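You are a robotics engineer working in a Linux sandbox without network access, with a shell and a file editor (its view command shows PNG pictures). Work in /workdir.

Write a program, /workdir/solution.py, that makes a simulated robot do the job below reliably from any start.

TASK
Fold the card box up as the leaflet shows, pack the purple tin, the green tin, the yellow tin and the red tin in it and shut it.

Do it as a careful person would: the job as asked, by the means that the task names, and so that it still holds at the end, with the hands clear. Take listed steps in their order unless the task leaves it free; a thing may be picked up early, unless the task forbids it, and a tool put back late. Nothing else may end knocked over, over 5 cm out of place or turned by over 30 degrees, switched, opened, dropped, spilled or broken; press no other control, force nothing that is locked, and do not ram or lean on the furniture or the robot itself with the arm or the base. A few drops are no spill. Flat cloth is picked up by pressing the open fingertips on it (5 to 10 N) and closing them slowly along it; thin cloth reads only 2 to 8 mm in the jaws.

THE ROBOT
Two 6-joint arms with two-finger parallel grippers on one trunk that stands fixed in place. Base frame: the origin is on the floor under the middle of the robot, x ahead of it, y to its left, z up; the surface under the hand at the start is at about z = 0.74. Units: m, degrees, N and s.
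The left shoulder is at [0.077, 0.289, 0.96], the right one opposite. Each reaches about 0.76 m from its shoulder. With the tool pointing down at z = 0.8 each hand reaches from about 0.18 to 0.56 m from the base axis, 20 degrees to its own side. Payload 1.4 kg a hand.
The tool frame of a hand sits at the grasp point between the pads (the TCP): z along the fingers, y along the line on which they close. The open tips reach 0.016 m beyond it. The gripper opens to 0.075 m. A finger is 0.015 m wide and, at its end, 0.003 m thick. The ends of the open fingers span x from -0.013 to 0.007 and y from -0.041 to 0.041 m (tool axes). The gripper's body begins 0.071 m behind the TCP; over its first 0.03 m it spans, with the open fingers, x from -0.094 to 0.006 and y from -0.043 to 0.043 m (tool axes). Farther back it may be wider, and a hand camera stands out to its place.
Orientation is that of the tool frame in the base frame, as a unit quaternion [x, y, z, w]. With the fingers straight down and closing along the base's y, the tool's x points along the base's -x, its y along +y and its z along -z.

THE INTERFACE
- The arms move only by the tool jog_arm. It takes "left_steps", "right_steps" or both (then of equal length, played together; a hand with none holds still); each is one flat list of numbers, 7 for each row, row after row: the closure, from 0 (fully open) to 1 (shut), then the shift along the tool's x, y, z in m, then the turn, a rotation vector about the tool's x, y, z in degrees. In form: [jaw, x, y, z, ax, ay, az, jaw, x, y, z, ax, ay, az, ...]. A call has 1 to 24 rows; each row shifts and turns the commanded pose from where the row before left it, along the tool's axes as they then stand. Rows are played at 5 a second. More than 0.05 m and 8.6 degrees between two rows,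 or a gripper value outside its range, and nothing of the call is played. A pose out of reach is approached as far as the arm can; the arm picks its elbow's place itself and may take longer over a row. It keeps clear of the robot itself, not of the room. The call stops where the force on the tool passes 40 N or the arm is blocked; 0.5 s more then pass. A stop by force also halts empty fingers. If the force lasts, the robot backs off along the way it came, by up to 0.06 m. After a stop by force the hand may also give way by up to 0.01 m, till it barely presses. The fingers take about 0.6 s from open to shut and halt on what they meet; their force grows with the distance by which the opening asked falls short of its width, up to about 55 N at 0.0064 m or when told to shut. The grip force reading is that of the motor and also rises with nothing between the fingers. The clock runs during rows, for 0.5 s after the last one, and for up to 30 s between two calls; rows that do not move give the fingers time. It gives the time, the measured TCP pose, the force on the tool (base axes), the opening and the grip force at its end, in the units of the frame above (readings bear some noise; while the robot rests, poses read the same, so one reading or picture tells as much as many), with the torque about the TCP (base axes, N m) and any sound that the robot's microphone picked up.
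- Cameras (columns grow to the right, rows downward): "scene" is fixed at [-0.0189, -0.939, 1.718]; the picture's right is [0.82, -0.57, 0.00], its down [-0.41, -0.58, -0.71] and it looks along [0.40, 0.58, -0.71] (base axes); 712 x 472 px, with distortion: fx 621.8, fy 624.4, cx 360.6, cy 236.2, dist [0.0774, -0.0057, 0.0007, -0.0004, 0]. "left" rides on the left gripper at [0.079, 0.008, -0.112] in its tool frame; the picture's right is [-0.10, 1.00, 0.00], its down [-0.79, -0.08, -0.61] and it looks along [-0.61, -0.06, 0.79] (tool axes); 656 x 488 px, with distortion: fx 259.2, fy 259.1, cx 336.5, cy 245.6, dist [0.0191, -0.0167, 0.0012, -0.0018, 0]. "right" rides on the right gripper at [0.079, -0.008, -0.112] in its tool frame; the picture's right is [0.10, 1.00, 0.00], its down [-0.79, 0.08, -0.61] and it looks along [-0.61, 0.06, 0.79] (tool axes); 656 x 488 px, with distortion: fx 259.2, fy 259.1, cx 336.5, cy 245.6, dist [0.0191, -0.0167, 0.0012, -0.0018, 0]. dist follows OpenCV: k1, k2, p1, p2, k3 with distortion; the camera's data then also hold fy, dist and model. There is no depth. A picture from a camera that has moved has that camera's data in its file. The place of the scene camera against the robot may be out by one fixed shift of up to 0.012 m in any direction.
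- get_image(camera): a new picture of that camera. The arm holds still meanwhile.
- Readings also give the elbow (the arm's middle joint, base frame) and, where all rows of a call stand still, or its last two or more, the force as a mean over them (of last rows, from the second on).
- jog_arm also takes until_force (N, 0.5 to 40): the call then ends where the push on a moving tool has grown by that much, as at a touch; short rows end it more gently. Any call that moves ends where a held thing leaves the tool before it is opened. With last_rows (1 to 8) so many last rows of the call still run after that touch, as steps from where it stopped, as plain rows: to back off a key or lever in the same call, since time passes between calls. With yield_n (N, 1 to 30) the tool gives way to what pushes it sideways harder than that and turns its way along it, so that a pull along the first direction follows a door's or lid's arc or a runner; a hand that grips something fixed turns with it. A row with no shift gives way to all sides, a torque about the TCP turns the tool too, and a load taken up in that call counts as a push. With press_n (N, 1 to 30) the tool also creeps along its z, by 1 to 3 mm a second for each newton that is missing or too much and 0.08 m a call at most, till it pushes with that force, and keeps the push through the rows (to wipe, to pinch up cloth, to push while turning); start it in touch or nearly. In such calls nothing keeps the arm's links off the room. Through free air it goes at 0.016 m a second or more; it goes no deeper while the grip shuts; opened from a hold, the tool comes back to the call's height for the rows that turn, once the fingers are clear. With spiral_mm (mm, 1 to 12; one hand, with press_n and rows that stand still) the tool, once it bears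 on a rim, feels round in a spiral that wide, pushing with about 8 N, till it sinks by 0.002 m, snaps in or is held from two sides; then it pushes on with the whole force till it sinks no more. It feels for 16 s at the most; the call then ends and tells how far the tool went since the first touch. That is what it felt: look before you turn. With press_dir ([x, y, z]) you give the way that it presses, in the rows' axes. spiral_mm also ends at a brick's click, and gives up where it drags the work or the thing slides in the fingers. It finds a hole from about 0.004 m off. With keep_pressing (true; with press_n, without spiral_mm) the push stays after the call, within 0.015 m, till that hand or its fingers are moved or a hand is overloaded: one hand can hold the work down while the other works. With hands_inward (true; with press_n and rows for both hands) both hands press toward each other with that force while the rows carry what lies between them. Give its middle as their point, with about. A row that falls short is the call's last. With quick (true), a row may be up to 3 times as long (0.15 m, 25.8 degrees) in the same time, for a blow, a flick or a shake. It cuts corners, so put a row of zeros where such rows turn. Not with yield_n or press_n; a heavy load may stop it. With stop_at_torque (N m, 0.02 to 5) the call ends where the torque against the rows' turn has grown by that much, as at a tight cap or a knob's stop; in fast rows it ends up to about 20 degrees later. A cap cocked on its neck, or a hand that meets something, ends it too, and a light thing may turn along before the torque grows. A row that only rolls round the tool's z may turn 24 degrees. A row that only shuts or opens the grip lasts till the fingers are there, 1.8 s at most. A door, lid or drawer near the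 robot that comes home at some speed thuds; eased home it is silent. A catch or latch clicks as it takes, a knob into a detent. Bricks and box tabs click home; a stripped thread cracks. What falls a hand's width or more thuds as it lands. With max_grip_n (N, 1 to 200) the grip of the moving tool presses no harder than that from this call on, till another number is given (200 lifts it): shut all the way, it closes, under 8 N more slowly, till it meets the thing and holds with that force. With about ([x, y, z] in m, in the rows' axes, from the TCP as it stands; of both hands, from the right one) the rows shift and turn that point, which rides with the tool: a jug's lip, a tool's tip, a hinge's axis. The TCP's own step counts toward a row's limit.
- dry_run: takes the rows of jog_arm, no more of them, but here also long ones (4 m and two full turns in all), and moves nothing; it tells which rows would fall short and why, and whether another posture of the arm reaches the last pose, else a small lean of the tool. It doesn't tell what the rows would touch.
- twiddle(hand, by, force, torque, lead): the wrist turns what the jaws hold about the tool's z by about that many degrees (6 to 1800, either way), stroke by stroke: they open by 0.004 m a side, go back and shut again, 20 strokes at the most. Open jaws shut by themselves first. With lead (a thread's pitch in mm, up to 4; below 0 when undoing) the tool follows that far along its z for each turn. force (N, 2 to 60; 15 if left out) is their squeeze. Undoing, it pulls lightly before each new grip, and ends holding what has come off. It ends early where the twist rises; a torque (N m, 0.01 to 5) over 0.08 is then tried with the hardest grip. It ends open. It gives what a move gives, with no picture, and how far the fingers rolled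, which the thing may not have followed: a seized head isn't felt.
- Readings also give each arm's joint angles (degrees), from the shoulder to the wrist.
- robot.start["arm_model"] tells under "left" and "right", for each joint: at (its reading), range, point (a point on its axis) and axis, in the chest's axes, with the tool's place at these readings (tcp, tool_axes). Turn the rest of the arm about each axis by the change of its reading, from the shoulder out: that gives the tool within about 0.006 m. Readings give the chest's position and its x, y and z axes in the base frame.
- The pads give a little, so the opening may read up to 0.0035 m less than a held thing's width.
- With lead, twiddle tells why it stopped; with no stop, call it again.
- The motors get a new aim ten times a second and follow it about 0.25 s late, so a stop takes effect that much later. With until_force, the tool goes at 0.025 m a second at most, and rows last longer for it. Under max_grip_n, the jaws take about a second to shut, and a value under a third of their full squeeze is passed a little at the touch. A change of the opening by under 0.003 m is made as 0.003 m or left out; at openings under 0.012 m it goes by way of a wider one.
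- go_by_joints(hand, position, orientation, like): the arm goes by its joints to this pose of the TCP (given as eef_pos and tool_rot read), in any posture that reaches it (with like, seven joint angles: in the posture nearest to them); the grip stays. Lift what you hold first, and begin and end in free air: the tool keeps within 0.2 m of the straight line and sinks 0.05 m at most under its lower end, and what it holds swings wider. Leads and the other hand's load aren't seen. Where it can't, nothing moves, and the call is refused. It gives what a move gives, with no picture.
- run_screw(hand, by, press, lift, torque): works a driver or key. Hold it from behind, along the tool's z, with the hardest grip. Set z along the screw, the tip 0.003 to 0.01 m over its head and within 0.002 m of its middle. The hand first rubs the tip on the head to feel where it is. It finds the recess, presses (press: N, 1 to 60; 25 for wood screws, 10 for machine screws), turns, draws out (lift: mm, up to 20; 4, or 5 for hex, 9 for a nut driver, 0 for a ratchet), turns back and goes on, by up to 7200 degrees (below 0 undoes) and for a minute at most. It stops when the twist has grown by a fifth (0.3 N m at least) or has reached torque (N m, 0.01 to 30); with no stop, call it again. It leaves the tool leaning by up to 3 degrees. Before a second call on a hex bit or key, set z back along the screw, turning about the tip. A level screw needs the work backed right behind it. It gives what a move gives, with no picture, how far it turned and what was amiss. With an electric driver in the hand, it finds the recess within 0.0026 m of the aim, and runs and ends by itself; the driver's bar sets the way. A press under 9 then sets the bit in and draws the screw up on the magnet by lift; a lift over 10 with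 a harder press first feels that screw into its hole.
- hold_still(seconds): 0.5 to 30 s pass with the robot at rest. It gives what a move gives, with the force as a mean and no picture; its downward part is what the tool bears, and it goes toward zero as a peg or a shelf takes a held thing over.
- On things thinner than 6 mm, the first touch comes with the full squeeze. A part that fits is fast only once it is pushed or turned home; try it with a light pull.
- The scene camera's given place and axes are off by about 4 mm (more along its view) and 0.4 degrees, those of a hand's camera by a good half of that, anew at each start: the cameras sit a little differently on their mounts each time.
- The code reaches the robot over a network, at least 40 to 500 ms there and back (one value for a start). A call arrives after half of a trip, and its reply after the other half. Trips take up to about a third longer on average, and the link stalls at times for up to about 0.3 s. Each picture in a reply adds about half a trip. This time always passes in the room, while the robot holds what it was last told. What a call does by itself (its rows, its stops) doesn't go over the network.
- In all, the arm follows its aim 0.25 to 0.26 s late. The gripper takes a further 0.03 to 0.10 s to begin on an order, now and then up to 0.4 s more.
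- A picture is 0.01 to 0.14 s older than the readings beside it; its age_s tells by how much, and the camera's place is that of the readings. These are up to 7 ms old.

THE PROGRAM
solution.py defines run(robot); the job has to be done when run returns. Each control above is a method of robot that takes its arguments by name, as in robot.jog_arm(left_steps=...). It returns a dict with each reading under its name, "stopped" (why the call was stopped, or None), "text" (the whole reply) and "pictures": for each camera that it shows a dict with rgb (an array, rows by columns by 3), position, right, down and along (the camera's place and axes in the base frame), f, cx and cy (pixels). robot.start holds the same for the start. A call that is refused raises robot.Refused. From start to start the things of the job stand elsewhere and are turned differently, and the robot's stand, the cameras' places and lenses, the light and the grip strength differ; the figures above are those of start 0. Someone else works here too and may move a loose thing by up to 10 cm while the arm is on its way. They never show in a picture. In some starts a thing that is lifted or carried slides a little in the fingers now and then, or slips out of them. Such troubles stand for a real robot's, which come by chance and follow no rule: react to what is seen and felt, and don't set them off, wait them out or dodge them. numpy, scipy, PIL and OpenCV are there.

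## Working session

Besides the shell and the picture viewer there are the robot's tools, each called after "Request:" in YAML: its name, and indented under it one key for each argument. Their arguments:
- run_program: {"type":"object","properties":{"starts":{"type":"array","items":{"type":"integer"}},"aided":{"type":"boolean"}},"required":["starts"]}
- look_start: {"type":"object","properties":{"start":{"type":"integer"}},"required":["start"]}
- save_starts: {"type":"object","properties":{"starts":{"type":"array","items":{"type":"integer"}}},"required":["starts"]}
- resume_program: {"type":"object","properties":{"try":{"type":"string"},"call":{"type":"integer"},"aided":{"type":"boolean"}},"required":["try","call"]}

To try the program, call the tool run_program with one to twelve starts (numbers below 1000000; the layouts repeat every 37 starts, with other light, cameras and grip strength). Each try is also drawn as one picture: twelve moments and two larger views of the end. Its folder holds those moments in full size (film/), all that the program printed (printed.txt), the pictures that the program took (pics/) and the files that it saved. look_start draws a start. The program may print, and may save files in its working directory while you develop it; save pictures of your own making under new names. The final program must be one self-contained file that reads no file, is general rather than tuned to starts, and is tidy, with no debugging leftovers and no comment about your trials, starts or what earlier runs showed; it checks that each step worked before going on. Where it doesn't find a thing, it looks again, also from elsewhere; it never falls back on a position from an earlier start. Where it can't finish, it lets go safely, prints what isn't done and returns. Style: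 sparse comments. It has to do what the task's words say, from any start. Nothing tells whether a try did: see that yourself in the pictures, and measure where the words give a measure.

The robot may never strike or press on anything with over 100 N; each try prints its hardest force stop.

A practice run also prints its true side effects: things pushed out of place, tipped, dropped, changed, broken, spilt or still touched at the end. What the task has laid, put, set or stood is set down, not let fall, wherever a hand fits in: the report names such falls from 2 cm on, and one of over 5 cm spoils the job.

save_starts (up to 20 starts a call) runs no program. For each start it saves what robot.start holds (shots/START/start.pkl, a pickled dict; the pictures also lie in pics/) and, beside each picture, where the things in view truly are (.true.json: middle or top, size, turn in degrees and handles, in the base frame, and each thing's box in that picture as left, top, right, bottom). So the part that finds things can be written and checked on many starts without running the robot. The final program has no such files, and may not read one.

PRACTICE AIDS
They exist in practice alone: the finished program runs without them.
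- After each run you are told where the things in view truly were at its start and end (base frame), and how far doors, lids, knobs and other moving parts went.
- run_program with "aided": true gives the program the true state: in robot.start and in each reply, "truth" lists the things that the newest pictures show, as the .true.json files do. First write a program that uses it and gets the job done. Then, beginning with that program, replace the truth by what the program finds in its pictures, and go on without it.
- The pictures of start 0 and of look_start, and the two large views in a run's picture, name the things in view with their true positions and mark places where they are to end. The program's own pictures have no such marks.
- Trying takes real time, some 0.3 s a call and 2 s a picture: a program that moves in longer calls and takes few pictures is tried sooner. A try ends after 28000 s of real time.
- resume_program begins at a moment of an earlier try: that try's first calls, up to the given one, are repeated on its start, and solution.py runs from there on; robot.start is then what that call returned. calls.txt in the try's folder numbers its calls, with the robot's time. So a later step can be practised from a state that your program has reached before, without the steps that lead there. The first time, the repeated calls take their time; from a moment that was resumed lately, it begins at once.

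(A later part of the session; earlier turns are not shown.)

```bash
cd /workdir; sed -n 251,480p src/f_acts.py
```

```text
        same = (v == v[i]) & (facing == facing[i]) & (last == last[i])
        i, pose = self.pair(roll._replace(cost=roll.cost + 99 * ~same), self.holds('right', [-20, 0, 20], [-65, -50, -35], 25), 'fold the front wall')
        yield
        print('  v', v[i], 'facing', facing[i], 'cant', first[i], last[i])  #d
        before = self.box.pose
        poses = self.approach(hand, shift(z=30) @ poses[i, 0], 0) @ poses[i]
        self.hold('right', pose, 25)
        steps = [Step(*step) for step in zip(poses, gape, force, point[i])]
        self.follow(hand, steps)
        self.play(hand, [steps[-1]._replace(width=0)] * 5, max_grip_n=14)
        print('  rolled w %.1f' % self.arms[hand].width, self.state('right'))  #d
        if not 4 < self.arms[hand].width < 20:
            raise Trouble('the front wall is not between the fingers')
        loose, self.heard = self.box.angles, ''
        self.box.angles = loose | LATCHED | dict(top=60, inner=120)
        try:
            self.let_go('right')
            self.latch(self.box.pose @ inv(before) @ press)
        finally:
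            self.box.angles = loose | (LATCHED if 'click' in self.heard else dict(front=45, top=30, inner=60))

    def ridge(self):
        """Ways to press on the front wall's top."""
        v, facing, swing, tilt, cant = grid([-55, -40, -25, 25, 40, 55], [-1, 1], [-40, -20, 0, 20, 40], [-25, -12, 0], np.arange(-45, 46, 15))
        R = self.ground('front') @ shift(-5, v, np.array([58, 85])) @ ry(tilt) @ rx(cant) @ rz(90 + 90 * facing + swing) @ DOWN
        conditions = dict(width=0, force=np.array([(0, 0, -34), (0, 0, 0)]), touch=ROLL, box=self.box.but(dict(front=90, top=60, inner=120)))
        return Task('right', placed(R, TIP), abs(tilt) / 80 + abs(cant) / 250 + abs(swing) / 150 + abs(v) / 400, conditions)

    def latch(self, pose):
        """The right hand presses on the wall's top while the left one, which pinches it, draws the tabs down into their slots."""
        left, right = self.arms['left'], self.arms['right']
        pose = self.approach('right', shift(z=25) @ pose, 0) @ pose
        self.land('right', pose)
        pose, force = shift(*(apply(right.pose, TIP) - apply(pose, TIP))) @ pose, np.array([0, 0, -15.0])
        pinch = left.goal
        for push in (25, 30, 33, 33):
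            self.play('right', [Step(pose, 0, force)] * 3)
            force[2] -= 0.8 * np.clip(push + right.force[2], -10, 10)
        print('  pressed', apply(inv(self.ground('front')) @ right.pose, TIP).round(1), right.force.round(), self.state('right'))  #d
        for depth, pull in ((3, 8), (6, 14), (9, 18), (12, 22)):
            if depth < 9 or self.heard.count('click') < 2:
                self.play('left', [Step(shift(z=-depth) @ pinch, 0, np.array([0, 0, -pull]))] * 3)
                print('  down', depth, 'w %.1f' % left.width, left.force.round(), right.force.round(), self.heard)  #d
        if self.heard.count('click') < 2:
            self.play('left', [Step(shift(z=-8) @ pinch, 18)] * 4)
            for grip in (4, 7, 10):
                self.play('left', [Step(left.goal, 0)] * 7, max_grip_n=grip)
                print('  light', grip, 'w %.1f' % left.width, right.force.round(), self.heard, self.state('right'))  #d
        self.play('left', [Step(left.pose)] * 2)
        self.let_go('right')
        self.play('left', [Step(left.goal, 30)] * 4, max_grip_n=200)
        self.let_go('left', 60)

    def tipped(self, angle):
        G = self.box.crease('back')
        return Box(G @ ry(angle) @ inv(G) @ self.box.pose, self.box.angles | {'back': angle})

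    def fold_back(self):
        """The right hand pins the lid while a left fingertip tips the tray up onto its back wall."""
        hand, arm, flat = 'left', self.arms['left'], self.box.but({'back': 0})
        angles = np.r_[0, 0, 0, np.linspace(0, 93, 21)]
        off, push = np.r_[14, 6, 0, np.zeros(21)], np.r_[0, 0, 2, np.full(21, 4.0)]
        trays = self.tipped(angles).pose
        v, roll, first, last, cant = grid([-30, 0, 30], [-180, -135, -90, -45, 0], [25, 35, 45], [0, 20, 40], [-30, -15, 0, 15, 30])
        R = self.box.pose @ rx(-(first + (last - first) * angles / 90)) @ ry(cant) @ rz(roll) @ DOWN
        R[..., :3, 3] = (trays @ shift(v, WALL + 5 + off, 36))[..., :3, 3]
        poses, force = placed(R, TIP), along(trays, 0, -push, 0)
        key = [0, 3, 8, 13, 18, 23]
        work = Task(hand, poses[:, key], abs(cant) / 100 + abs(v) / 200 + abs(first - 45) / 100 + abs(last - 20) / 200 + abs(roll + 90) / 400,
                    dict(width=0, force=force[key], box=self.tipped(angles[key]), touch=ROLL))
        i, pose = self.pair(work, self.holds('right', [-20, 0, 20], [-235, -210, -185], 20, self.tipped(90)), 'fold the back wall')
        yield
        print('  v', v[i], 'roll', roll[i], 'tilt', first[i], last[i], 'cant', cant[i])  #d
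        poses = self.approach(hand, shift(z=35) @ poses[i, 0], 0) @ poses[i]
        steps = [Step(T, 0, f) for T, f in zip(poses, force)]
        self.hold('right', pose, 20, height=25 + 140 * sin(self.box.angles['back']))
        self.move(hand, poses[0])
        self.follow(hand, steps)
        print('  over', self.state('scene'))  #d
        self.play(hand, [step._replace(force=step.force * k / 12) for k, step in list(enumerate(steps[11:]))[::-1]])
        self.move(hand, shift(*along(trays[11], 0, 25, 0)) @ poses[11])
        self.let_go('right', 130)
        over = shift(*along(trays, 0, -8, 26).T) @ poses
        self.move(hand, shift(z=40) @ arm.goal)
        self.move(hand, over[14])
        self.play(hand, [Step(T) for T in over[14:2:-1]])
        self.let_go(hand, 40)

    def press_flat(self):
        """Lays the lid down again for its flaps to be folded."""
        lid = self.holds('right', [-20, 0, 20], [-235, -210, -185], 8, self.box.but({'back': 0}))
        i, pose = self.pair(lid, self.holds('left', [-30, 0, 30], [20, 50], 15), 'lay the lid flat')
        yield
        self.hold('left', pose, 15)
        self.hold('right', lid.poses[i, 0], 8, height=25 + 160 * np.tan(np.radians(self.box.angles['back'])))
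        self.let_go('right', 60)
        self.let_go('left', 60)

    def carry(self, wall, B):
        """Slides the box to the pose B by a wall that stands."""
        boxes = Box(np.array([self.box.pose, B]), self.box.angles)
        G = boxes.crease(wall) @ shift(-3.3 * (wall == 'front'))
        v, facing, cant = grid([-45, -20, 0, 20, 45], [-1, 1], np.arange(-45, 46, 7.5))
        poses = placed(G @ shift(0, v, 28) @ rx(cant) @ rz(90 * facing) @ DOWN, TIP)
        hand, i = self.choose(HANDS, poses, 25, abs(cant) / 100 + abs(v) / 150, 'slide the box', box=boxes, touch=family(wall) + ROLL[3:])
        poses = poses[i]
        yield
        self.park(OTHER[hand])
        poses[0] = self.approach(hand, shift(z=45) @ poses[0], 40) @ poses[0]
        self.move(hand, poses[0], pace=15)
        self.play(hand, [Step(poses[0], 0)] * 6, max_grip_n=20)
        self.move(hand, poses[1], pace=10, rest=2)
        self.tins.update({colour: apply(B @ inv(self.box.pose), place) for colour, place in self.tins.items() if self.packed(colour)})
        self.box.pose = B
        self.play(hand, [Step(poses[1], 35)] * 4, max_grip_n=200)
        self.let_go(hand, 45)

    def spot(self, hand, colour, place):
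        """Where the tin is in the hand's own reckoning, if it is near that place."""
        view = self.picture(hand)
        pose, score = locate([view], tin_shape(colour), shift(*place), (20, 20, 0), (4, 2))
        self.record('tin', hand, view, (colour, pose, score))  #d
        if score < 0.15:
            raise Trouble(f'the {colour} tin is not where it should be')
        return pose[:3, 3]

    def pack(self, colour, x, y):
        """Sets a tin down in the tray."""
        place = self.tins.pop(colour)
        ends = np.array([shift(*place) @ rz(yaw_of(self.box.pose)), self.box.pose @ shift(x, y, CARD)])
        roll, tilt, spin = grid(np.arange(-180, 180, 15), [-36, -24, -12, 0, 12, 24, 36], np.arange(-90, 91, 30))
        poses = ends @ placed(rz(roll + spin * np.array([1, 0])) @ shift(z=9) @ ry(tilt) @ DOWN, TIP)
        cost, gapes = abs(tilt) / 80 + abs(spin) / 400, np.array([GAPE, 62])
        try:
            hand, i = self.choose(HANDS, poses, gapes, cost, f'pack the {colour} tin')
        finally:
            self.tins[colour] = place
        arm, (start, end) = self.arms[hand], poses[i]
        yield
        self.park(OTHER[hand])
        print('  roll', roll[i], 'tilt', tilt[i], 'spin', spin[i])  #d
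        self.go(hand, shift(z=55) @ start, GAPE)
        start = shift(*(self.spot(hand, colour, place) - place)) @ start
        del self.tins[colour]
        self.move(hand, start, pace=10, rest=3)
        self.play(hand, [Step(start, 0)] * 7, max_grip_n=25)
        if abs(arm.width - 2 * TIN_RADIUS) > 4:
            raise Trouble(f'missed the {colour} tin')
        self.laden.add(hand)
        try:
            self.move(hand, shift(z=70) @ start, pace=15)
            self.go(hand, shift(z=67) @ end)
            print('  held w %.1f' % arm.width, self.state(hand))  #d
            if arm.width < 2 * TIN_RADIUS - 6:
                raise Trouble(f'the {colour} tin slipped')
            self.land(hand, end)
        except Trouble:
            if arm.width > 2 * TIN_RADIUS - 6:
                self.move(hand, shift(z=70) @ arm.goal, pace=15)
                self.go(hand, shift(z=70) @ start)
                self.land(hand, start)
            raise
        finally:
            self.laden.discard(hand)
        self.play(hand, [Step(arm.goal, 62)] * 4, max_grip_n=200)
        self.move(hand, shift(z=70) @ end, pace=15, rest=2)
        self.tins[colour] = self.spot(hand, colour, ends[1, :3, 3])

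    def shut(self):
        """A right fingertip sweeps the lid over and holds it ajar while a left finger pushes the tuck flap in behind the front wall."""
        stage = np.arange(0, len(SHUTTING) - 0.9, 0.25)
        back, lid, r, off, push, tilt = table_of(np.maximum(SHUTTING, [self.box.angles['back'], self.box.angles['lid'], 0, 0, 0, 0]), stage)
        box = self.box.but(dict(back=back, lid=lid))
        F = box.panel('lid')
        v, roll, most, cant = grid([-20, 0, 20], [0, 90, 180], [26, 32, 38], [-24, -12, 0, 12, 24])
        R = self.box.pose @ rx(np.minimum(tilt, most)) @ ry(cant) @ rz(roll) @ DOWN
        R[..., :3, 3] = (F @ shift(v, -137.7 - r, -off - 2 * (stage < 6)))[..., :3, 3]
        poses, force = placed(R, TIP), along(F, 0, 0, push)
        key = np.arange(0, len(stage), 4)
        work = Task('right', poses[:, key], abs(cant) / 100 + abs(v) / 200 + (38 - most) / 60,
                    dict(width=0, force=force[key], box=box.pick((slice(None), key)), touch=('lid', 'tuck')))
        # The left fingertip first backs the front wall and then pushes: its place, the tool's tilt, its force inward and up.
        y, z, tip, shove, lift = np.transpose([(89, 42, 45, 0.5, 0), (114, 59, 15, 0, 0), (109, 59, 15, 0.5, 0), (104, 59, 15, 1.5, 0.5),
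                                               (99, 59, 15, 2.5, 1), (94, 59, 15, 3.2, 1.3), (89, 59, 15, 3.8, 1.5), (84, 59, 16, 4.3, 1.7),
                                               (79, 59, 17, 4.8, 2), (75, 59, 18, 5, 2)])
        u, facing, lean = grid([-20, 0, 20], [0, 180], [-24, -12, 0, 12, 24])
        R = self.box.pose @ shift(u, y, z) @ rx(-tip) @ ry(lean) @ rz(facing) @ DOWN
        tucks, shove, key = placed(R, toe(R)), along(self.box.pose, 0, -shove, lift), [0, 1, 5, 9]
        ajar = self.box.but(dict(back=90, lid=69, tuck=np.array([60, 60, 75, 100])))
        conditions = dict(width=0, force=shove[key], box=ajar, touch=ROLL + ('lid', 'tuck'))
        i, pose = self.pair(work, Task('left', tucks[:, key], abs(u) / 100 + abs(lean) / 60, conditions), 'shut the lid')
        j = np.argmin(abs(tucks[:, 0] - pose).sum((1, 2)))
        yield
        print('  v', v[i], 'roll', roll[i], 'tilt', most[i], 'cant', cant[i], 'L', u[j], facing[j], lean[j])  #d
        poses = self.approach('right', shift(z=30) @ poses[i, 0], 0) @ poses[i]
        away = shift(*along(self.box.pose, 0, 25, 0))
        tucks = self.approach('left', shift(z=25) @ away @ pose, 0) @ tucks[j]
        self.move('left', away @ tucks[0])
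        self.move('left', tucks[0], force=shove[0], pace=6)
        loose = self.box.angles
        try:
            self.follow('right', [Step(T, 0, f) for T, f in zip(poses[:29], force)])
            print('  swept', self.tips(), self.state('left'))  #d
            slid = apply(self.arms['left'].pose, TIP) - apply(tucks[0], TIP)
            slid = shift(*along(self.box.pose, 0, slid @ self.box.pose[:3, 1] - 1, 0))
            self.box = Box(slid @ self.box.pose, loose | dict(back=90, lid=69))
            steps, tucks = ([Step(slid @ T, 0, f) for T, f in zip(*way)] for way in ((poses, force), (tucks, shove)))
            self.follow('right', steps[28:29] * 4)
            self.move('left', away @ tucks[0].pose)
            self.move('left', tucks[1].pose, rest=2)
            print('  ready', self.tips(), self.state('left'))  #d
            bias = np.zeros(3)
            for k in (2, 4, 6, 8):
                self.play('right', [steps[28]._replace(force=steps[28].force * (1 + k / 6))] * 2)
                bias = self.follow('left', tucks[k:k + 2], bias)
                print('  push', k, self.tips(), self.state('left'))  #d
            self.follow('left', tucks[-1:] * 6, bias)
            print('  pushed', self.tips(), self.state('left'))  #d
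            self.follow('right', steps[29:33] + steps[32:33] * 2)
            print('  down', self.tips(), self.state('left'))  #d
            self.play('left', [step._replace(force=np.zeros(3)) for step in tucks[-3:0:-2]])
            print('  off', self.tips(), self.state('left'))  #d
            self.follow('right', steps[33:] + steps[-1:] * 2)
            print('  home', self.tips(), self.state('left'))  #d
            self.let_go('right', 100)
        except Trouble:
            self.box.angles = loose | dict(back=30, lid=35)
            raise
```

```bash
cd /workdir; cat src/g_job.py src/x_dev.py src/y_run.py; cat tools/final.sh tools/mk.sh
```

```text
SPRING, STARTED = 0.58, 19.0
HANDIEST = shift(395, 30, TABLE) @ rz(-3)
SPOTS = dict(zip(HUES, [(-37, -36), (37, -36), (-37, 27), (37, 27)]))


def unhandy(poses, wanted=HANDIEST):
    off = poses[..., :2, 3] - wanted[:2, 3]
    return norm([off[..., 0] / 200, off[..., 1] / 300, (yaw_of(poses) - yaw_of(wanted)) / 60], axis=0)


def any_angle(name, most=110):
    return {name: np.arange(-30 if name.endswith('ear') else 0, most, 1.5)}


class Job(Hands):
    """The steps in their order; each is looked at afterward and done again where needed."""

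    def until(self, what, done, act, check, tries=4):
        self.doing, self.setbacks = what, 0
        for _ in range(tries):
            if done():
                return
            print('==', what)  #d
            try:
                self.arrange(act)
                self.perform(act)
            except Trouble as trouble:
                print(f'{what}: {trouble}')
                self.setbacks += 1
                self.withdraw()
            check()
            self.checkpoint(what)  #d
        if not done():
            raise Trouble('it did not work out')

    def perform(self, act):
        list(act())
        self.busy.clear()

    def prospect(self, act, box):
        """How well the act could be done if the box lay so."""
        real, self.box, self.merits = self.box, box, []
        self.quiet = True  #d
        try:
            next(act())
            return min(self.merits)
        except Unreachable:
            return -np.inf
        finally:
            self.box = real
            self.quiet = False  #d

    def free_places(self):
        """Poses to which the box can slide without meeting anything, the handiest first."""
        x, y, yaw = (a[:, 0] for a in grid(np.arange(300, 480, 10), np.arange(-260, 100, 12), np.arange(-20, 21, 5)))
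        poses = shift(x, y, TABLE) @ rz(yaw)
        order = np.argsort(unhandy(poses))
        poses = poses[order[self.on_table(apply(poses[order], np.c_[PANELS['base'].outline, [0] * 4]), -12).all(-1)]]
        rim = rim_points(panel_poses(self.box, self.box.pose))[0][::2]
        solids = [(self.fixtures['leaflet'], 22)] + [(tin_solid(place), 14) for colour, place in self.tins.items() if not self.packed(colour)]
        start = apply(self.box.pose, rim)
        for solid, margin in solids:
            need = min(margin, distance(solid, start).min() - 2)
            for share in (1, 0.7, 0.4):
                poses = poses[distance(solid, start + share * (apply(poses, rim) - start)).min(-1) > (margin if share == 1 else need)]
        return poses

    def arrange(self, act):
        """Slides the box if the act would go much better elsewhere."""
        walls = [name for name in SIDES if self.box.angles[name] > 60] + ['front'] * (self.box.angles['front'] > 80)
        here = self.prospect(act, self.box)
        if here > 0.1 or not walls:
            return
        poses, best, slide = self.free_places(), here + 0.3 - unhandy(self.box.pose), None
        for _ in range(14):
            if len(poses) == 0 or best > 0.5 - unhandy(poses[0]):
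                break
            pose, poses = poses[0], poses[unhandy(poses, poses[0]) > 0.13]
            value = min(self.prospect(act, Box(pose, self.box.angles)), 0.5) - unhandy(pose)
            if value > best:
                slides = [partial(self.carry, wall, pose) for wall in walls]
                merits = {option: self.prospect(option, self.box) for option in slides}
                if max(merits.values()) > 0:
                    best, slide = value, max(merits, key=merits.get)
        print('  arrange %.2f -> %.2f' % (here, best), slide and (slide.args[0], slide.args[1][:2, 3], round(yaw_of(slide.args[1]))))  #d
        if slide:
            self.perform(slide)
            self.inspect()

    def flap(self, name, most, wanted):
        sweeps, states = [], any_angle(name)
        if 'side' in name:
            # Hard folding bends a side's ears back.
            side, ears = (a[:, 0] for a in grid(states[name], [0, -6, -12, -18]))
            states = {panel: (side if panel == name else ears)[(side > 65) | (ears == 0)] for panel in family(name)}

        def act():
            if self.box.angles[name] < 8:
                yield from self.pry(name)
                self.box.angles[name] = STARTED
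            else:
                yield from self.sweep(name, most)
                self.box.angles[name] = SPRING * (most - 10)
                sweeps.append(most)

        self.until('fold the ' + name, lambda: self.box.angles[name] >= wanted - 4 * len(sweeps), act, lambda: self.inspect(states), 7)

    def sides(self):
        """The easier one comes first, since the box can be slid by it."""
        def ease(name):
            return self.box.angles[name] + self.prospect(partial(self.sweep, name, 148), self.box.but({name: STARTED}))

        for name in sorted(SIDES, key=ease, reverse=True):
            self.flap(name, 148, 83)

    def ear(self, name):
        mosts = [152, 158, 162, 162, 162]

        def act():
            yield from self.fold_ear(name, mosts[0])
            self.box.angles[name] = 88
            del mosts[0]

        self.until('fold the ' + name, lambda: self.box.angles[name] >= 76, act, lambda: self.inspect(any_angle(name, 125)))

    def front(self):
        front, curl = (a[:, 0] for a in grid(np.r_[0, 9:70:3], np.arange(28, 130, 4)))
        front, curl = front[curl < 70 + front], curl[curl < 70 + front]
        states = {name: np.r_[row, LATCHED[name]] for name, row in zip(ROLL, (front, 0.2 * curl, 0.8 * curl))}

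        def act():
            # The ears could not be pressed down while a side leans outward.
            for side in SIDES:
                if self.box.angles[side] < 77:
                    yield from self.carry(side, self.box.pose)
                    self.box.angles[side] = 83
            yield from self.roll_front()

        self.until('fold the front wall', lambda: self.box.angles['front'] > 80, act, lambda: self.inspect(states), 5)
        self.box.angles.update(LATCHED)

    def back(self):
        def act():
            yield from self.fold_back()
            self.box.angles['back'] = 29

        self.until('fold the back wall', lambda: self.box.angles['back'] > 17, act, lambda: self.inspect(any_angle('back', 70)))

    def flat(self):
        def act():
            yield from self.press_flat()
            self.box.angles['back'] = 3

        self.until('lay the lid flat', lambda: self.box.angles['back'] < 10, act, lambda: self.inspect(any_angle('back', 70)))

    def packed(self, colour):
        return colour in self.tins and abs(apply(inv(self.box.pose), self.tins[colour])[:2]).max() < 60

    def tin(self, colour):
        done = partial(self.packed, colour)
        self.until(f'pack the {colour} tin', done, lambda: self.pack(colour, *SPOTS[colour]), lambda: done() or self.find_tin(colour), 5)

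    def lid(self):
        back, lid = (a[:, 0] for a in grid(np.arange(8, 90, 4), np.arange(0, 96, 4.5)))
        states = dict(back=back, lid=lid, tuck=np.where(back + lid > 168, 87.0, 60))

        def act():
            yield from self.shut()
            self.box.angles.update(back=88, lid=94, tuck=85)

        self.until('shut the lid', lambda: self.box.angles['back'] + self.box.angles['lid'] > 174, act, lambda: self.inspect(states))

    def steps(self):
        ends = ('near ', 'far ')
        return ([self.sides, partial(self.flap, 'inner', 106, 40)] + [partial(self.ear, end + 'front ear') for end in ends]
                + [self.front] + [partial(self.ear, end + 'back ear') for end in ends] + [self.back, self.flat]
                + [partial(self.flap, end + 'wing', 174, 92) for end in ends] + [partial(self.flap, 'tuck', 112, 56), self.back]
                + [partial(self.tin, colour) for colour in HUES] + [self.lid])


import pickle, os, time, builtins
def print(*a, **k):
    if os.path.basename(os.getcwd()) in ('workdir', 'tools'): return builtins.print(*a, **k)
    with open('log.txt', 'a') as f: builtins.print(*a, **k, file=f)
    if a and not str(a[0]).startswith((' ', '==', 'gauge', 'box')): builtins.print(*[str(x)[:150] for x in a], **k)
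NAMES = {'card box ' + k: v for k, v in {'front wall': 'front', 'wall top': 'top', 'inner wall': 'inner', 'back wall': 'back', 'lid': 'lid', 'tuck flap': 'tuck'}.items()}
for _a, _b in (('right', 'near'), ('left', 'far')):
    for _c, _d in (('side', 'side'), ('front ear', 'front ear'), ('back ear', 'back ear'), ('lid wing', 'wing')):
        NAMES[f'card box {_a} {_c}'] = f'{_b} {_d}'
def _short(k): return ''.join(w[0] for w in k.split()) if ' ' in k else k
def _note(g, reply):
    if not hasattr(g, 'ta'): g.ta = {}; g.tbox = None; g.ttins = {}; g.shown = {}; g.ttilt = 0
    truth = reply.get('truth') or []; g.fresh = set()
    for t in truth:
        n = t['name']
        if 'now' in t:
            k = NAMES.get(n, 'tuck' if 'flap' in n else n); g.ta[k] = t['now']; g.fresh.add(k)
        elif n.endswith(' tin'): g.ttins[n[:-4]] = np.array(t['centre']) * 1000 - [0, 0, 10]
        elif n == 'card box':
            c = np.array(t['centre']) * 1000; yaw = (t['yaw']) % 360 - 180; num = den = 0
            for u in truth:
                k = NAMES.get(u['name'])
                if k in PANELS and PANELS[k].parent == 'base' and 'pivot' in u:
                    m = PANELS[k].hinge; d = np.array(u['pivot'][:2]) * 1000 - c[:2]
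                    num += m[0] * d[1] - m[1] * d[0]; den += m[0] * d[0] + m[1] * d[1]
            if den > 10000 and t['tilt'] < 3: yaw = (atan(num, den) + yaw) / 2
            g.tbox = shift(c[0], c[1], TABLE) @ rz(yaw); g.ttilt = t['tilt']; g.fresh.add('box')
_call = Rig.call
def _call2(g, name, **a):
    g.calls = getattr(g, 'calls', 0) + 1; r = _call(g, name, **a)
    if name == 'get_image': _note(g, r)
    return r
Rig.call = _call2
def _where(g, B):
    if g.tbox is None: return ''
    D = inv(B) @ getattr(g, 'gauge', np.eye(4)) @ g.tbox
    return 'd(%.0f %.0f %.1f)%s ' % (D[0, 3], D[1, 3], yaw_of(D), ('' if 'box' in g.fresh else '~') + (' t%s' % g.ttilt if g.ttilt else ''))
def _state(g, cam):
    if not getattr(g, 'aided', False): return ''
    g.call('get_image', camera=cam)
    return _where(g, g.box.pose) + ' '.join('%s=%.0f' % (_short(k), v) for k, v in g.ta.items() if k in g.fresh and abs(v - g.box.angles.get(k, 0)) > 2.5)
Rig.state = _state
def _tips(g):
    return ' '.join('%s%s F%s' % (h[0], apply(inv(g.box.pose) @ a.pose, TIP).round(), (g.box.pose[:3, :3].T @ a.force).round()) for h, a in g.arms.items())
Rig.tips = _tips
def _planned(g, what, score, cost, text):
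    if not getattr(g, 'quiet', 0): print('  plan', what, '%.2f cost %.2f' % (score, cost), text)
Rig.planned = _planned
def _stopped(g, hand, steps, rows, first, reply):
    m = re.search(r'row (\d+)', reply['stopped'] or [l for l in reply['text'].split('\n') if 'out of reach' in l][0]); arm = g.arms[hand]
    s = steps[rows[min(first + int(m[1]), len(rows)) - 1][0]] if m else steps[-1]; q = arm.loaded(arm.solve(s.pose)[0], s.force, s.point)
    import traceback
    print('  at call', g.calls, [f.name + str(f.lineno) for f in traceback.extract_stack()[-6:-2]], 'q', q.round(), 'now', arm.q.round(), 'trunk %.2f' % off_trunk(hand, q, arm.width), 'F', arm.force.round(), 'w %.0f' % arm.width)
Rig.stopped = _stopped
def _trace(g, hand, k, step, lag):
    if getattr(g, 'verbose', 0):
        g.call('get_image', camera=OTHER[hand] if g.verbose == 2 else hand)
        return print('   ', k, 'lag', (g.box.pose[:3, :3].T @ lag).round(), (g.box.pose[:3, :3].T @ g.arms[hand].force).round(), 'w%.0f' % g.arms[hand].width, *['%s=%.0f' % (_short(n), g.ta[n]) for n in g.watch if n in g.fresh])
    if norm(lag) > 7 or norm(g.arms[hand].force) > 18: print('   lag', hand, k, (g.box.pose[:3, :3].T @ lag).round(), (g.box.pose[:3, :3].T @ g.arms[hand].force).round())
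Rig.trace = _trace
def _record(g, kind, hand, view, fit, scans=None):
    d = dict(kind=kind, hand=hand, lens={k: v for k, v in view.lens.items() if k != 'rgb'}, jpg=cv2.imencode('.png', view.lens['rgb'])[1], pose=view.pose, top=view.top,
             free=np.packbits(np.isfinite(view.free)), box=(g.box.pose, dict(g.box.angles)), scans=scans, ta=dict(g.ta), fresh=set(g.fresh), tbox=g.tbox, gauge=getattr(g, 'gauge', np.eye(4)), ttins=dict(g.ttins), tip=apply(g.arms[hand].pose, TIP))
    if kind == 'tin':
        d['tin'] = fit; print('  tin', fit[0], '%.2f' % fit[2], (fit[1][:2, 3] - apply(d['gauge'], g.ttins[fit[0]])[:2]).round(1) if fit[0] in g.ttins else '')
    elif fit is None: print('  ' + kind, hand, 'no fit')
    else:
        names = [n for a in scans or () for n in a]; e = view.pose @ inv(fit.camera) @ fit.box.pose @ inv(g.box.pose); tip = d['tip'] - [0, 0, 25]
        ang = ' '.join('%s=%.0f%s' % (_short(k), v, '/%.0f%s' % (g.ta[k], '' if k in g.fresh else '~') if k in g.ta else '') for k, v in fit.box.angles.items() if k in names or abs(v - g.box.angles[k]) > 4 or (k in g.fresh and abs(v - g.ta[k]) > 3))
        print('  ' + kind, '#%d' % g.calls, hand, '%d/%d' % (fit.matched.sum(), fit.seen.sum()), *['%d/%d' % (fit.matched[moved_by(a)].sum(), fit.seen[moved_by(a)].sum()) for a in scans or ()], 'fix', (apply(e, tip) - tip).round(1), _where(g, fit.box.pose) + ang)
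    pickle.dump(d, open('see_%04d.pkl' % g.calls, 'wb'))
Rig.record = _record
def _checkpoint(g, name):
    d = {k: v for k, v in g.__dict__.items() if k not in ('robot', 'sightings')}
    d.update(arms={h: a.__dict__ | {'step': tuple(a.step)} for h, a in g.arms.items()}, box=g.box.__dict__, fixtures={k: tuple(v) for k, v in g.fixtures.items()})
    pickle.dump(d, open('at_%d.pkl' % g.calls, 'wb')); print('  checkpoint', g.calls, 'cpu %.0f' % time.process_time())
Rig.checkpoint = _checkpoint
def restore(robot, run, call, cls=None):
    d = pickle.load(open('/workdir/runs/%s/at_%d.pkl' % (run, call), 'rb')); cls = cls or Job
    g = cls.__new__(cls); g.__dict__.update(d); g.robot = robot; g.sightings = []
    for h in HANDS:
        a = Arm.__new__(Arm); a.__dict__.update(d['arms'][h]); g.arms[h] = a
    g.box = Box(**d['box']); g.fixtures = {k: Solid(*v) for k, v in d['fixtures'].items()} | FIXTURES
    g.setbacks = 0; g.aided = 'truth' in robot.start; g.busy = dict(g.busy) if isinstance(g.busy, dict) else {}
    for a in g.arms.values(): a.step = Step(*getattr(a, 'step', [a.command]))
    return g
def begin(robot):
    g = Job(robot); _note(g, robot.start); g.aided = 'truth' in robot.start; g.next = 0
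    g.find_blank(); g.survey(); g.look_around()
    if g.aided:
        g.gauge = g.box.pose @ inv(g.tbox)
        print('gauge', untwist(inv(g.tbox) @ g.box.pose).round(1), {k: (v - apply(g.gauge, g.ttins[k]))[:2].round().tolist() for k, v in g.tins.items() if k in g.ttins})
    print('box', g.box.pose[:2, 3].round(), '%.0f' % yaw_of(g.box.pose), 'top', g.top.round().tolist()); g.checkpoint('cal')
    return g
def why(g, hand, poses, width, force=None, point=TIP, box=None, touch=(), top=1):
    arm = g.arms[hand]; q, slack = arm.solve(poses); pushed = q if force is None else arm.loaded(q, force, point)
    parts = {'j%d' % (j + 1): np.minimum(np.minimum(q, pushed) - LOWEST, HIGHEST - np.maximum(q, pushed))[..., j] / 8 for j in range(6)}
    parts['reach'] = np.minimum(slack, np.minimum(q, pushed)[..., 2] - FORE_BEND - 12) / 10
    c = arm.balls(q, np.broadcast_to(width, slack.shape)); need = np.minimum(0.2 * FROM_TIP, 20)
    for name, solid in (g.fixtures | {n: tin_solid(p) for n, p in g.tins.items()} | (box or g.box).solids()).items():
        gap = distance(solid, c) - RADII
        parts[name] = (np.where(ON_FINGER, np.inf, gap / need) if name in touch else np.where(FROM_TIP > 15, gap / need, np.inf) if name == 'table' else gap / (need + 4)).min(-1)
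    parts['trunk'] = (distance(BOARD, balls(hand, pushed, np.broadcast_to(width, slack.shape))) - RADII - 7).min(-1) / 12
    tot = np.min([v.min(-1) for v in parts.values()], 0)
    for i in np.argsort(-tot)[:top]:
        print('  why', hand, ' '.join('%s[%d]=%.2f' % (k, v[i].argmin(), v[i].min()) for k, v in sorted(parts.items(), key=lambda kv: kv[1][i].min())[:3]))
_rate = Rig.rate
def _rate2(g, hand, poses, width, **k):
    s = _rate(g, hand, poses, width, **k)
    if s.max() < getattr(g, 'explain', -9) and len(s) > 4 and not getattr(g, 'quiet', 0): why(g, hand, poses, width, **k)
    return s
Rig.rate = _rate2
def carry_on(g, last=99):
    try:
        for k, step in list(enumerate(g.steps()))[g.next:last]:
            g.next = k; step()
    except Trouble as t:
        print('NOT DONE', g.doing, t); g.withdraw()
    except Exception:
        import traceback; print('CRASH'); [print(l) for l in traceback.format_exc().splitlines()[-9:] if l.strip(' ~^')]


def run(robot):
    job = Job(robot)
    try:
        for step in [job.find_blank, job.survey, job.look_around] + job.steps():
            step()
        print('The box is folded, packed and shut.')
    except (Trouble, robot.Refused) as trouble:
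        print(f'Not done: {job.doing}, nor what comes after it ({trouble}).')
        if job.box is None:
            return
        job.withdraw()
    for hand in HANDS:
        with suppress(Trouble, robot.Refused):
            job.park(hand)
#!/bin/bash
cd /workdir; cat src/[a-w]_*.py src/y_run.py | grep -v '#d$' > solution.py; python3 -m py_compile solution.py; wc -l solution.py
#!/bin/bash
cd /workdir; cat src/[a-w]_*.py src/x_dev.py "$@" > solution.py; python3 -m py_compile solution.py
```

```bash
cd /workdir; cat src/e_eyes.py
```

```text
# The way, in the tool's axes, in which the camera has a clear view past the fingers.
GAZE = np.array([-0.235, 0, 0.972])
RAW_CAMERA, CAMERA, PLACE = [10] * 3 + [2.5] * 3, [2] * 3 + [0.5] * 3, [5, 5, 2]
Sighting = namedtuple('Sighting', 'hand q box weight place lens')


class Lookout(Rig):
    """Finds the things, calibrates the arms on the flat blank and keeps track of the box."""

    def __init__(self, robot):
        super().__init__(robot)
        self.sightings, self.places, self.top, self.doing = [], [], None, 'find the things'

    def view(self, hand, q=None, lens=None):
        arm, other = self.arms[hand], self.arms[OTHER[hand]]
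        q = arm.links if q is None else q
        return View(lens or arm.lens, arm.camera(q), np.vstack([arm.balls(q, arm.width), other.balls(other.links, other.width)]), self.top)

    def picture(self, hand):
        return self.view(hand, lens=self.call('get_image', camera=hand)['pictures'][hand])

    def sights(self, hand, targets, distances):
        """Joint angles in easy reach at which the hand's camera has one of the targets in plain view."""
        arm = self.arms[hand]
        index, roll, tilt, toward, far = (a[:, 0] for a in grid(range(len(targets)), range(-180, 180, 30), [12, 30, 45], range(0, 360, 45), distances))
        poses = placed(shift(*np.array(targets)[index].T) @ ori(roll, tilt, toward), arm.mount[:3, 3] + far[:, None] * GAZE)
        score = self.rate(hand, poses[:, None], GAPE)
        return arm.solve(poses[(score > 0.9) & (apply(poses, TIP)[:, 2] > TABLE + 45)])[0]

    def find_blank(self):
        guess = shift(390, -100, TABLE)
        for attempt in range(4):
            views = {hand: self.picture(hand) for hand in HANDS}
            places = [locate([view], box_shape(Box(guess), view), guess, (200, 260, 45), (15, 5))[0] for view in views.values()]
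            fits = [fit_box(view, Box(place), RAW_CAMERA + [0] * 3, {}) for view, place in zip(views.values(), places)]
            best = np.argmax([fit.matched.sum() * sound(fit, 1) if fit else 0 for fit in fits])
            if sound(fits[best], 85):
                self.box, self.places = Box(places[best]), [places[best]]
                for hand in (HANDS[best], HANDS[1 - best]):
                    self.calibrate(hand, views[hand].lens)
                return
            for hand, arm in self.arms.items():
                self.move(hand, shift(z=20) @ arm.goal @ rz(20 * (-1) ** attempt * (attempt + 1) * SIDE[hand]))
        raise Trouble('found no flat box')

    def survey(self):
        """Looks at the blank in postures as unlike as may be."""
        x, y = self.box.pose[:2, 3]
        self.fixtures.update(leaflet=leaflet_solid(shift(x + 130, y, TABLE)), wall=wall_solid(min(y - 350, -450)))
        for hand in ('right', 'left'):
            arm, taken = self.arms[hand], len(self.sightings)
            targets = apply(self.box.pose, [(0, y + 70 * SIDE[hand], 0) for y in (-70, 30)])
            options = self.sights(hand, targets, [230, 310])
            tried, scale = [arm.q], np.array([2, 2, 2, 1, 1, 0.6])
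            while len(self.sightings) < taken + 7 and len(tried) < 12 and len(options):
                i = np.argmax(cdist(options * scale, tried * scale).min(1))
                q, options = options[i], np.delete(options, i, 0)
                view = self.view(hand, q)
                if view.outline(self.box, view.pose).seen.sum() > 90:
                    tried.append(q)
                    with suppress(Trouble):
                        self.go(hand, arm.true(q))
                        self.calibrate(hand, self.picture(hand).lens)
            if len(self.sightings) < taken + 4:
                raise Trouble(f'the {hand} camera lost the flat box')

    def look_around(self):
        """Finds the leaflet, the table's edges and the tins."""
        x, y = self.box.pose[:2, 3]
        views = [View(s.lens, self.arms[s.hand].camera(s.q), self.arms[s.hand].balls(s.q, GAPE)) for s in self.sightings]
        for hand in HANDS:
            self.park(hand)
        scene = self.call('get_image', camera='scene')['pictures']['scene']
        wide = views + [View(scene, camera_pose(scene), np.vstack([arm.balls(arm.q, arm.width) for arm in self.arms.values()]))]
        foot = self.seek('leaflet', wide, leaflet_shape(), shift(x + 200, y, TABLE), (120, 180, 12), (10, 3))
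        # The table reaches at least as far as the blank.
        blank = apply(self.box.pose, RIM)
        edges = []
        for heading, least in ((180, x - 130), (-90, blank[:, 1].min() + 20), (90, blank[:, 1].max() + 40)):
            axis = heading % 180 // 90
            guess = shift(*((least, y) if axis == 0 else (x, least)), TABLE) @ rz(heading) @ shift(80)
            pose, score = locate(wide, edge_shape(150 if axis else 280), guess, (130 * (1 - axis), 130 * axis, 0))
            print('  edge', heading, pose[:2, 3].round(), '%.2f' % score)  #d
            edges.append(pose[axis, 3] if score > 0.15 else least)
        self.top = np.array([edges[:2], (foot[0, 3], edges[2])])
        self.fixtures.update(leaflet=leaflet_solid(foot), wall=wall_solid(edges[1] - 20))
        views += self.glance(np.array([foot[0, 3] - 130, edges[2] - 70, TABLE]))
        for colour in HUES:
            self.find_tin(colour, views)

    def calibrate(self, hand, lens):
        arm = self.arms[hand]
        view = self.view(hand, lens=lens)
        fit = fit_box(view, self.box, RAW_CAMERA + [0] * 3, {})
        if not sound(fit, 70):
            place = locate([view], box_shape(self.box, view), self.box.pose, (130, 130, 30))[0]
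            fit = fit_box(view, Box(place), RAW_CAMERA + [0] * 3, {})
            if not sound(fit, 70):
                return
            if norm((place - self.box.pose)[:2, 3]) > 25:
                self.box = Box(place)
                self.places.append(place)
        weight = np.linalg.cholesky(inv(fit.covariance[:6, :6] + np.diag([1.0] * 3 + [0.17 ** 2] * 3))).T
        self.sightings.append(Sighting(hand, arm.q.copy(), inv(fit.camera) @ fit.box.pose, weight, len(self.places) - 1, lens))

        def unpack(z):
            return dict(zip(HANDS, z[:36].reshape(2, 18))), np.array(self.places) @ shift(z[36::3], z[37::3]) @ rz(z[38::3])

        def residual(z):
            cal, places = unpack(z)
            misses = [s.weight @ untwist(s.box @ inv(places[s.place]) @ self.arms[s.hand].camera(s.q, cal[s.hand])) for s in self.sightings]
            return np.concatenate([z[:36] / np.tile(CAL_SPREAD, 2)] + misses)

        guess = np.concatenate([self.arms[h].cal for h in HANDS] + [np.zeros(3 * len(self.places))])
        z = least_squares(residual, guess, loss='soft_l1', f_scale=2.0, x_scale=np.r_[CAL_SPREAD, CAL_SPREAD, [5, 5, 1] * len(self.places)], max_nfev=8).x
        print('  cal', hand, fit.matched.sum(), fit.seen.sum(), untwist(inv(view.pose) @ fit.camera).round(1), 'rms %.2f' % residual(z)[36:].std())  #d
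        cal, places = unpack(z)
        self.box.pose, self.places = places[-1], list(places)
        for arm in self.arms.values():
            arm.cal = cal[arm.hand]

    def glance(self, target):
        """A picture of a place from as steep above as may be, if there is one to be had."""
        hand = 'left' if target[1] > -80 else 'right'
        arm, options = self.arms[hand], self.sights(hand, [target], [260, 330])
        if len(options) == 0:
            return []
        steepness = -unit(target - arm.camera(options)[:, :3, 3])[:, 2]
        self.go(hand, arm.true(options[np.argmax(steepness - norm(options - arm.q, axis=1) / 1000)]), GAPE)
        return [self.picture(hand)]

    def seek(self, what, views, shape, guess, spans, steps=(10, 3)):
        """Finds a thing in the pictures at hand, or else in new ones from elsewhere."""
        views = list(views)
        for attempt in range(5):
            pose, score = locate(views, shape, guess, spans, steps) if views else (guess, 0)
            print('  seek', what, pose[:2, 3].round(), '%.2f' % score)  #d
            if score > 0.15 or attempt == 4:
                break
            views += self.glance(guess[:3, 3] + np.r_[spans[:2], 0] * [(0, 0.7, 0), (-0.3, 0, 0), (0, -0.6, 0), (0.4, 0.6, 0)][attempt])
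        if score <= 0.15:
            raise Trouble('found no ' + what)
        return pose

    def find_tin(self, colour, views=()):
        self.tins.pop(colour, None)
        spans = np.r_[(self.top[1] - self.top[0]) / 2 + [30, 60], 0]
        self.tins[colour] = self.seek(colour + ' tin', views, tin_shape(colour), shift(*self.top.mean(0) + [30, 0], TABLE), spans, (7, 3))[:3, 3]

    def on_table(self, points, margin):
        return ((points[..., :2] > self.top[0] + margin) & (points[..., :2] < self.top[1] + [99, -margin])).all(-1)

    def doubts(self, loose=()):
        bent = [name for name, angle in self.box.angles.items() if angle or (name.endswith('ear') and self.box.angles[PANELS[name].parent] > 40)]
        return {name: 3 for name in bent} | {name: 4 for name in loose}

    def accept(self, fit):
        self.box = Box(fit.box.pose, {name: max(float(angle), -30 if name.endswith('ear') else 0) for name, angle in fit.box.angles.items()})

    def refit(self, view, doubts, without=()):
        """Fits the box where it was, or where it has been moved to."""
        def worth(fit):
            return fit.matched.sum() - 0.4 * fit.seen.sum() if sound(fit, 15) else 0

        best = fit_box(view, self.box, CAMERA + PLACE, doubts, without)
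        if sound(best, 25, share=0.76):
            return best
        wide = fit_box(view, self.box, CAMERA + [18, 18, 4], doubts, without)
        for pose in [locate([view], box_shape(self.box, view), self.box.pose, (130, 130, 30))[0]] + ([wide.box.pose] if wide else []):
            fit = fit_box(view, Box(pose, self.box.angles), CAMERA + PLACE, doubts, without)
            if worth(fit) > 1.1 * worth(best) + 4:
                best = fit
        return best

    def look(self, hand):
        """Looks at the box from where the hand is about to work. Gives the move that sets planned poses right."""
        view = self.picture(hand)
        fit = self.refit(view, self.doubts())
        self.record('look', hand, view, fit)  #d
        if not sound(fit, 15):
            if fit and fit.matched.sum() < 0.4 * fit.seen.sum() > 16:
                raise Trouble('the box does not look as it did')
            return np.eye(4)
        if norm(apply(inv(self.box.pose) @ fit.box.pose, RIM) - RIM, axis=1).mean() > 14:
            self.box.pose = fit.box.pose
            raise Trouble('the box has been moved')
        error = view.pose @ inv(fit.camera) @ fit.box.pose @ inv(self.box.pose)
        tip = apply(self.arms[hand].pose, TIP) - [0, 0, 25]
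        self.box.pose = fit.box.pose
        return placed(shift(*apply(error, tip)) @ rz(yaw_of(error)), tip)

    def vantage(self, names, tried):
        """The hand and posture from which these creases and the box's place would be measured best."""
        wanted = moved_by(names) if names else moved_by(['base'])
        target = rim_points(panel_poses(self.box, np.eye(4)))[0][wanted].mean(0)
        target += 0.25 * (self.box.pose[:3, 3] - target)
        doubts, rated = self.doubts(names) | {name: 30 for name in names}, []
        spread = np.r_[CAMERA, PLACE, list(doubts.values())]
        for hand, arm in self.arms.items():
            options = self.sights(hand, [target], [210, 280])
            for q in np.random.default_rng(len(tried)).permutation(options)[:22]:
                view = self.view(hand, q)
                outline = view.outline(self.box, view.pose)
                J = slopes(view, self.box, view.pose, list(doubts), np.zeros(len(spread)), outline)
                weight = np.where(outline.on_table, 0.3, np.where(CUT & (outline.cut > 1.5), 0.2, 0.02))[outline.seen]
                left = np.sqrt(np.diag(inv(J.T @ (J * weight[:, None]) + np.diag(spread ** -2.0))))
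                cost = sum(left[9 + list(doubts).index(name)] for name in names) / max(len(names), 1) + left[6:9].sum() / 3
                cost += 20 / (1 + np.sum(outline.seen & wanted & CUT)) + 200 / (1 + outline.seen.sum()) + norm(q - arm.q) / 250
                cost += 3 * np.clip(1 - np.median(outline.slant[wanted]) / 0.35, 0, 1) * bool(names)
                rated.append((cost + 5 * sum(norm(view.pose[:3, 3] - eye) < 100 for eye in tried), hand, q))
        if not rated:
            raise Trouble('found no place to look from')
        return min(rated, key=lambda option: option[0])[1:]

    def inspect(self, *scans):
        """Measures the box's place and some creases. Each scan gives rows of angles that these might have."""
        names, tried, faint = [name for angles in scans for name in angles], [], []
        for _ in range(6):
            hand, q = self.vantage(names, tried)
            tried.append(self.arms[hand].camera(q)[:3, 3])
            try:
                self.go(hand, self.arms[hand].true(q))
            except Trouble:
                self.withdraw()
                continue
            view = self.picture(hand)
            fit = self.measure(view, scans)
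            self.record('inspect', hand, view, fit, scans)  #d
            if sound(fit, 30) and all(sound(fit, 6, moved_by(angles), 0.4) for angles in scans):
                found = np.array([fit.box.angles[name] for name in names])
                if all(sound(fit, 6, moved_by(angles), 0.62) for angles in scans) or any(abs(found - earlier).max() < 5 for earlier in faint):
                    return self.accept(fit)
                faint.append(found)
        raise Trouble('could not make out the box')

    def measure(self, view, scans):
        names = [name for angles in scans for name in angles]
        steady = {name: doubt for name, doubt in self.doubts().items() if name not in names}
        fit = self.refit(view, steady, names)
        if not sound(fit, 20):
            return None
        box = fit.box
        for i, angles in enumerate(scans):
            box = box.but(scan(view, box, fit.camera, angles, [name for later in scans[i + 1:] for name in later]))
        return fit_box(view, box, CAMERA + PLACE, self.doubts(names))
```

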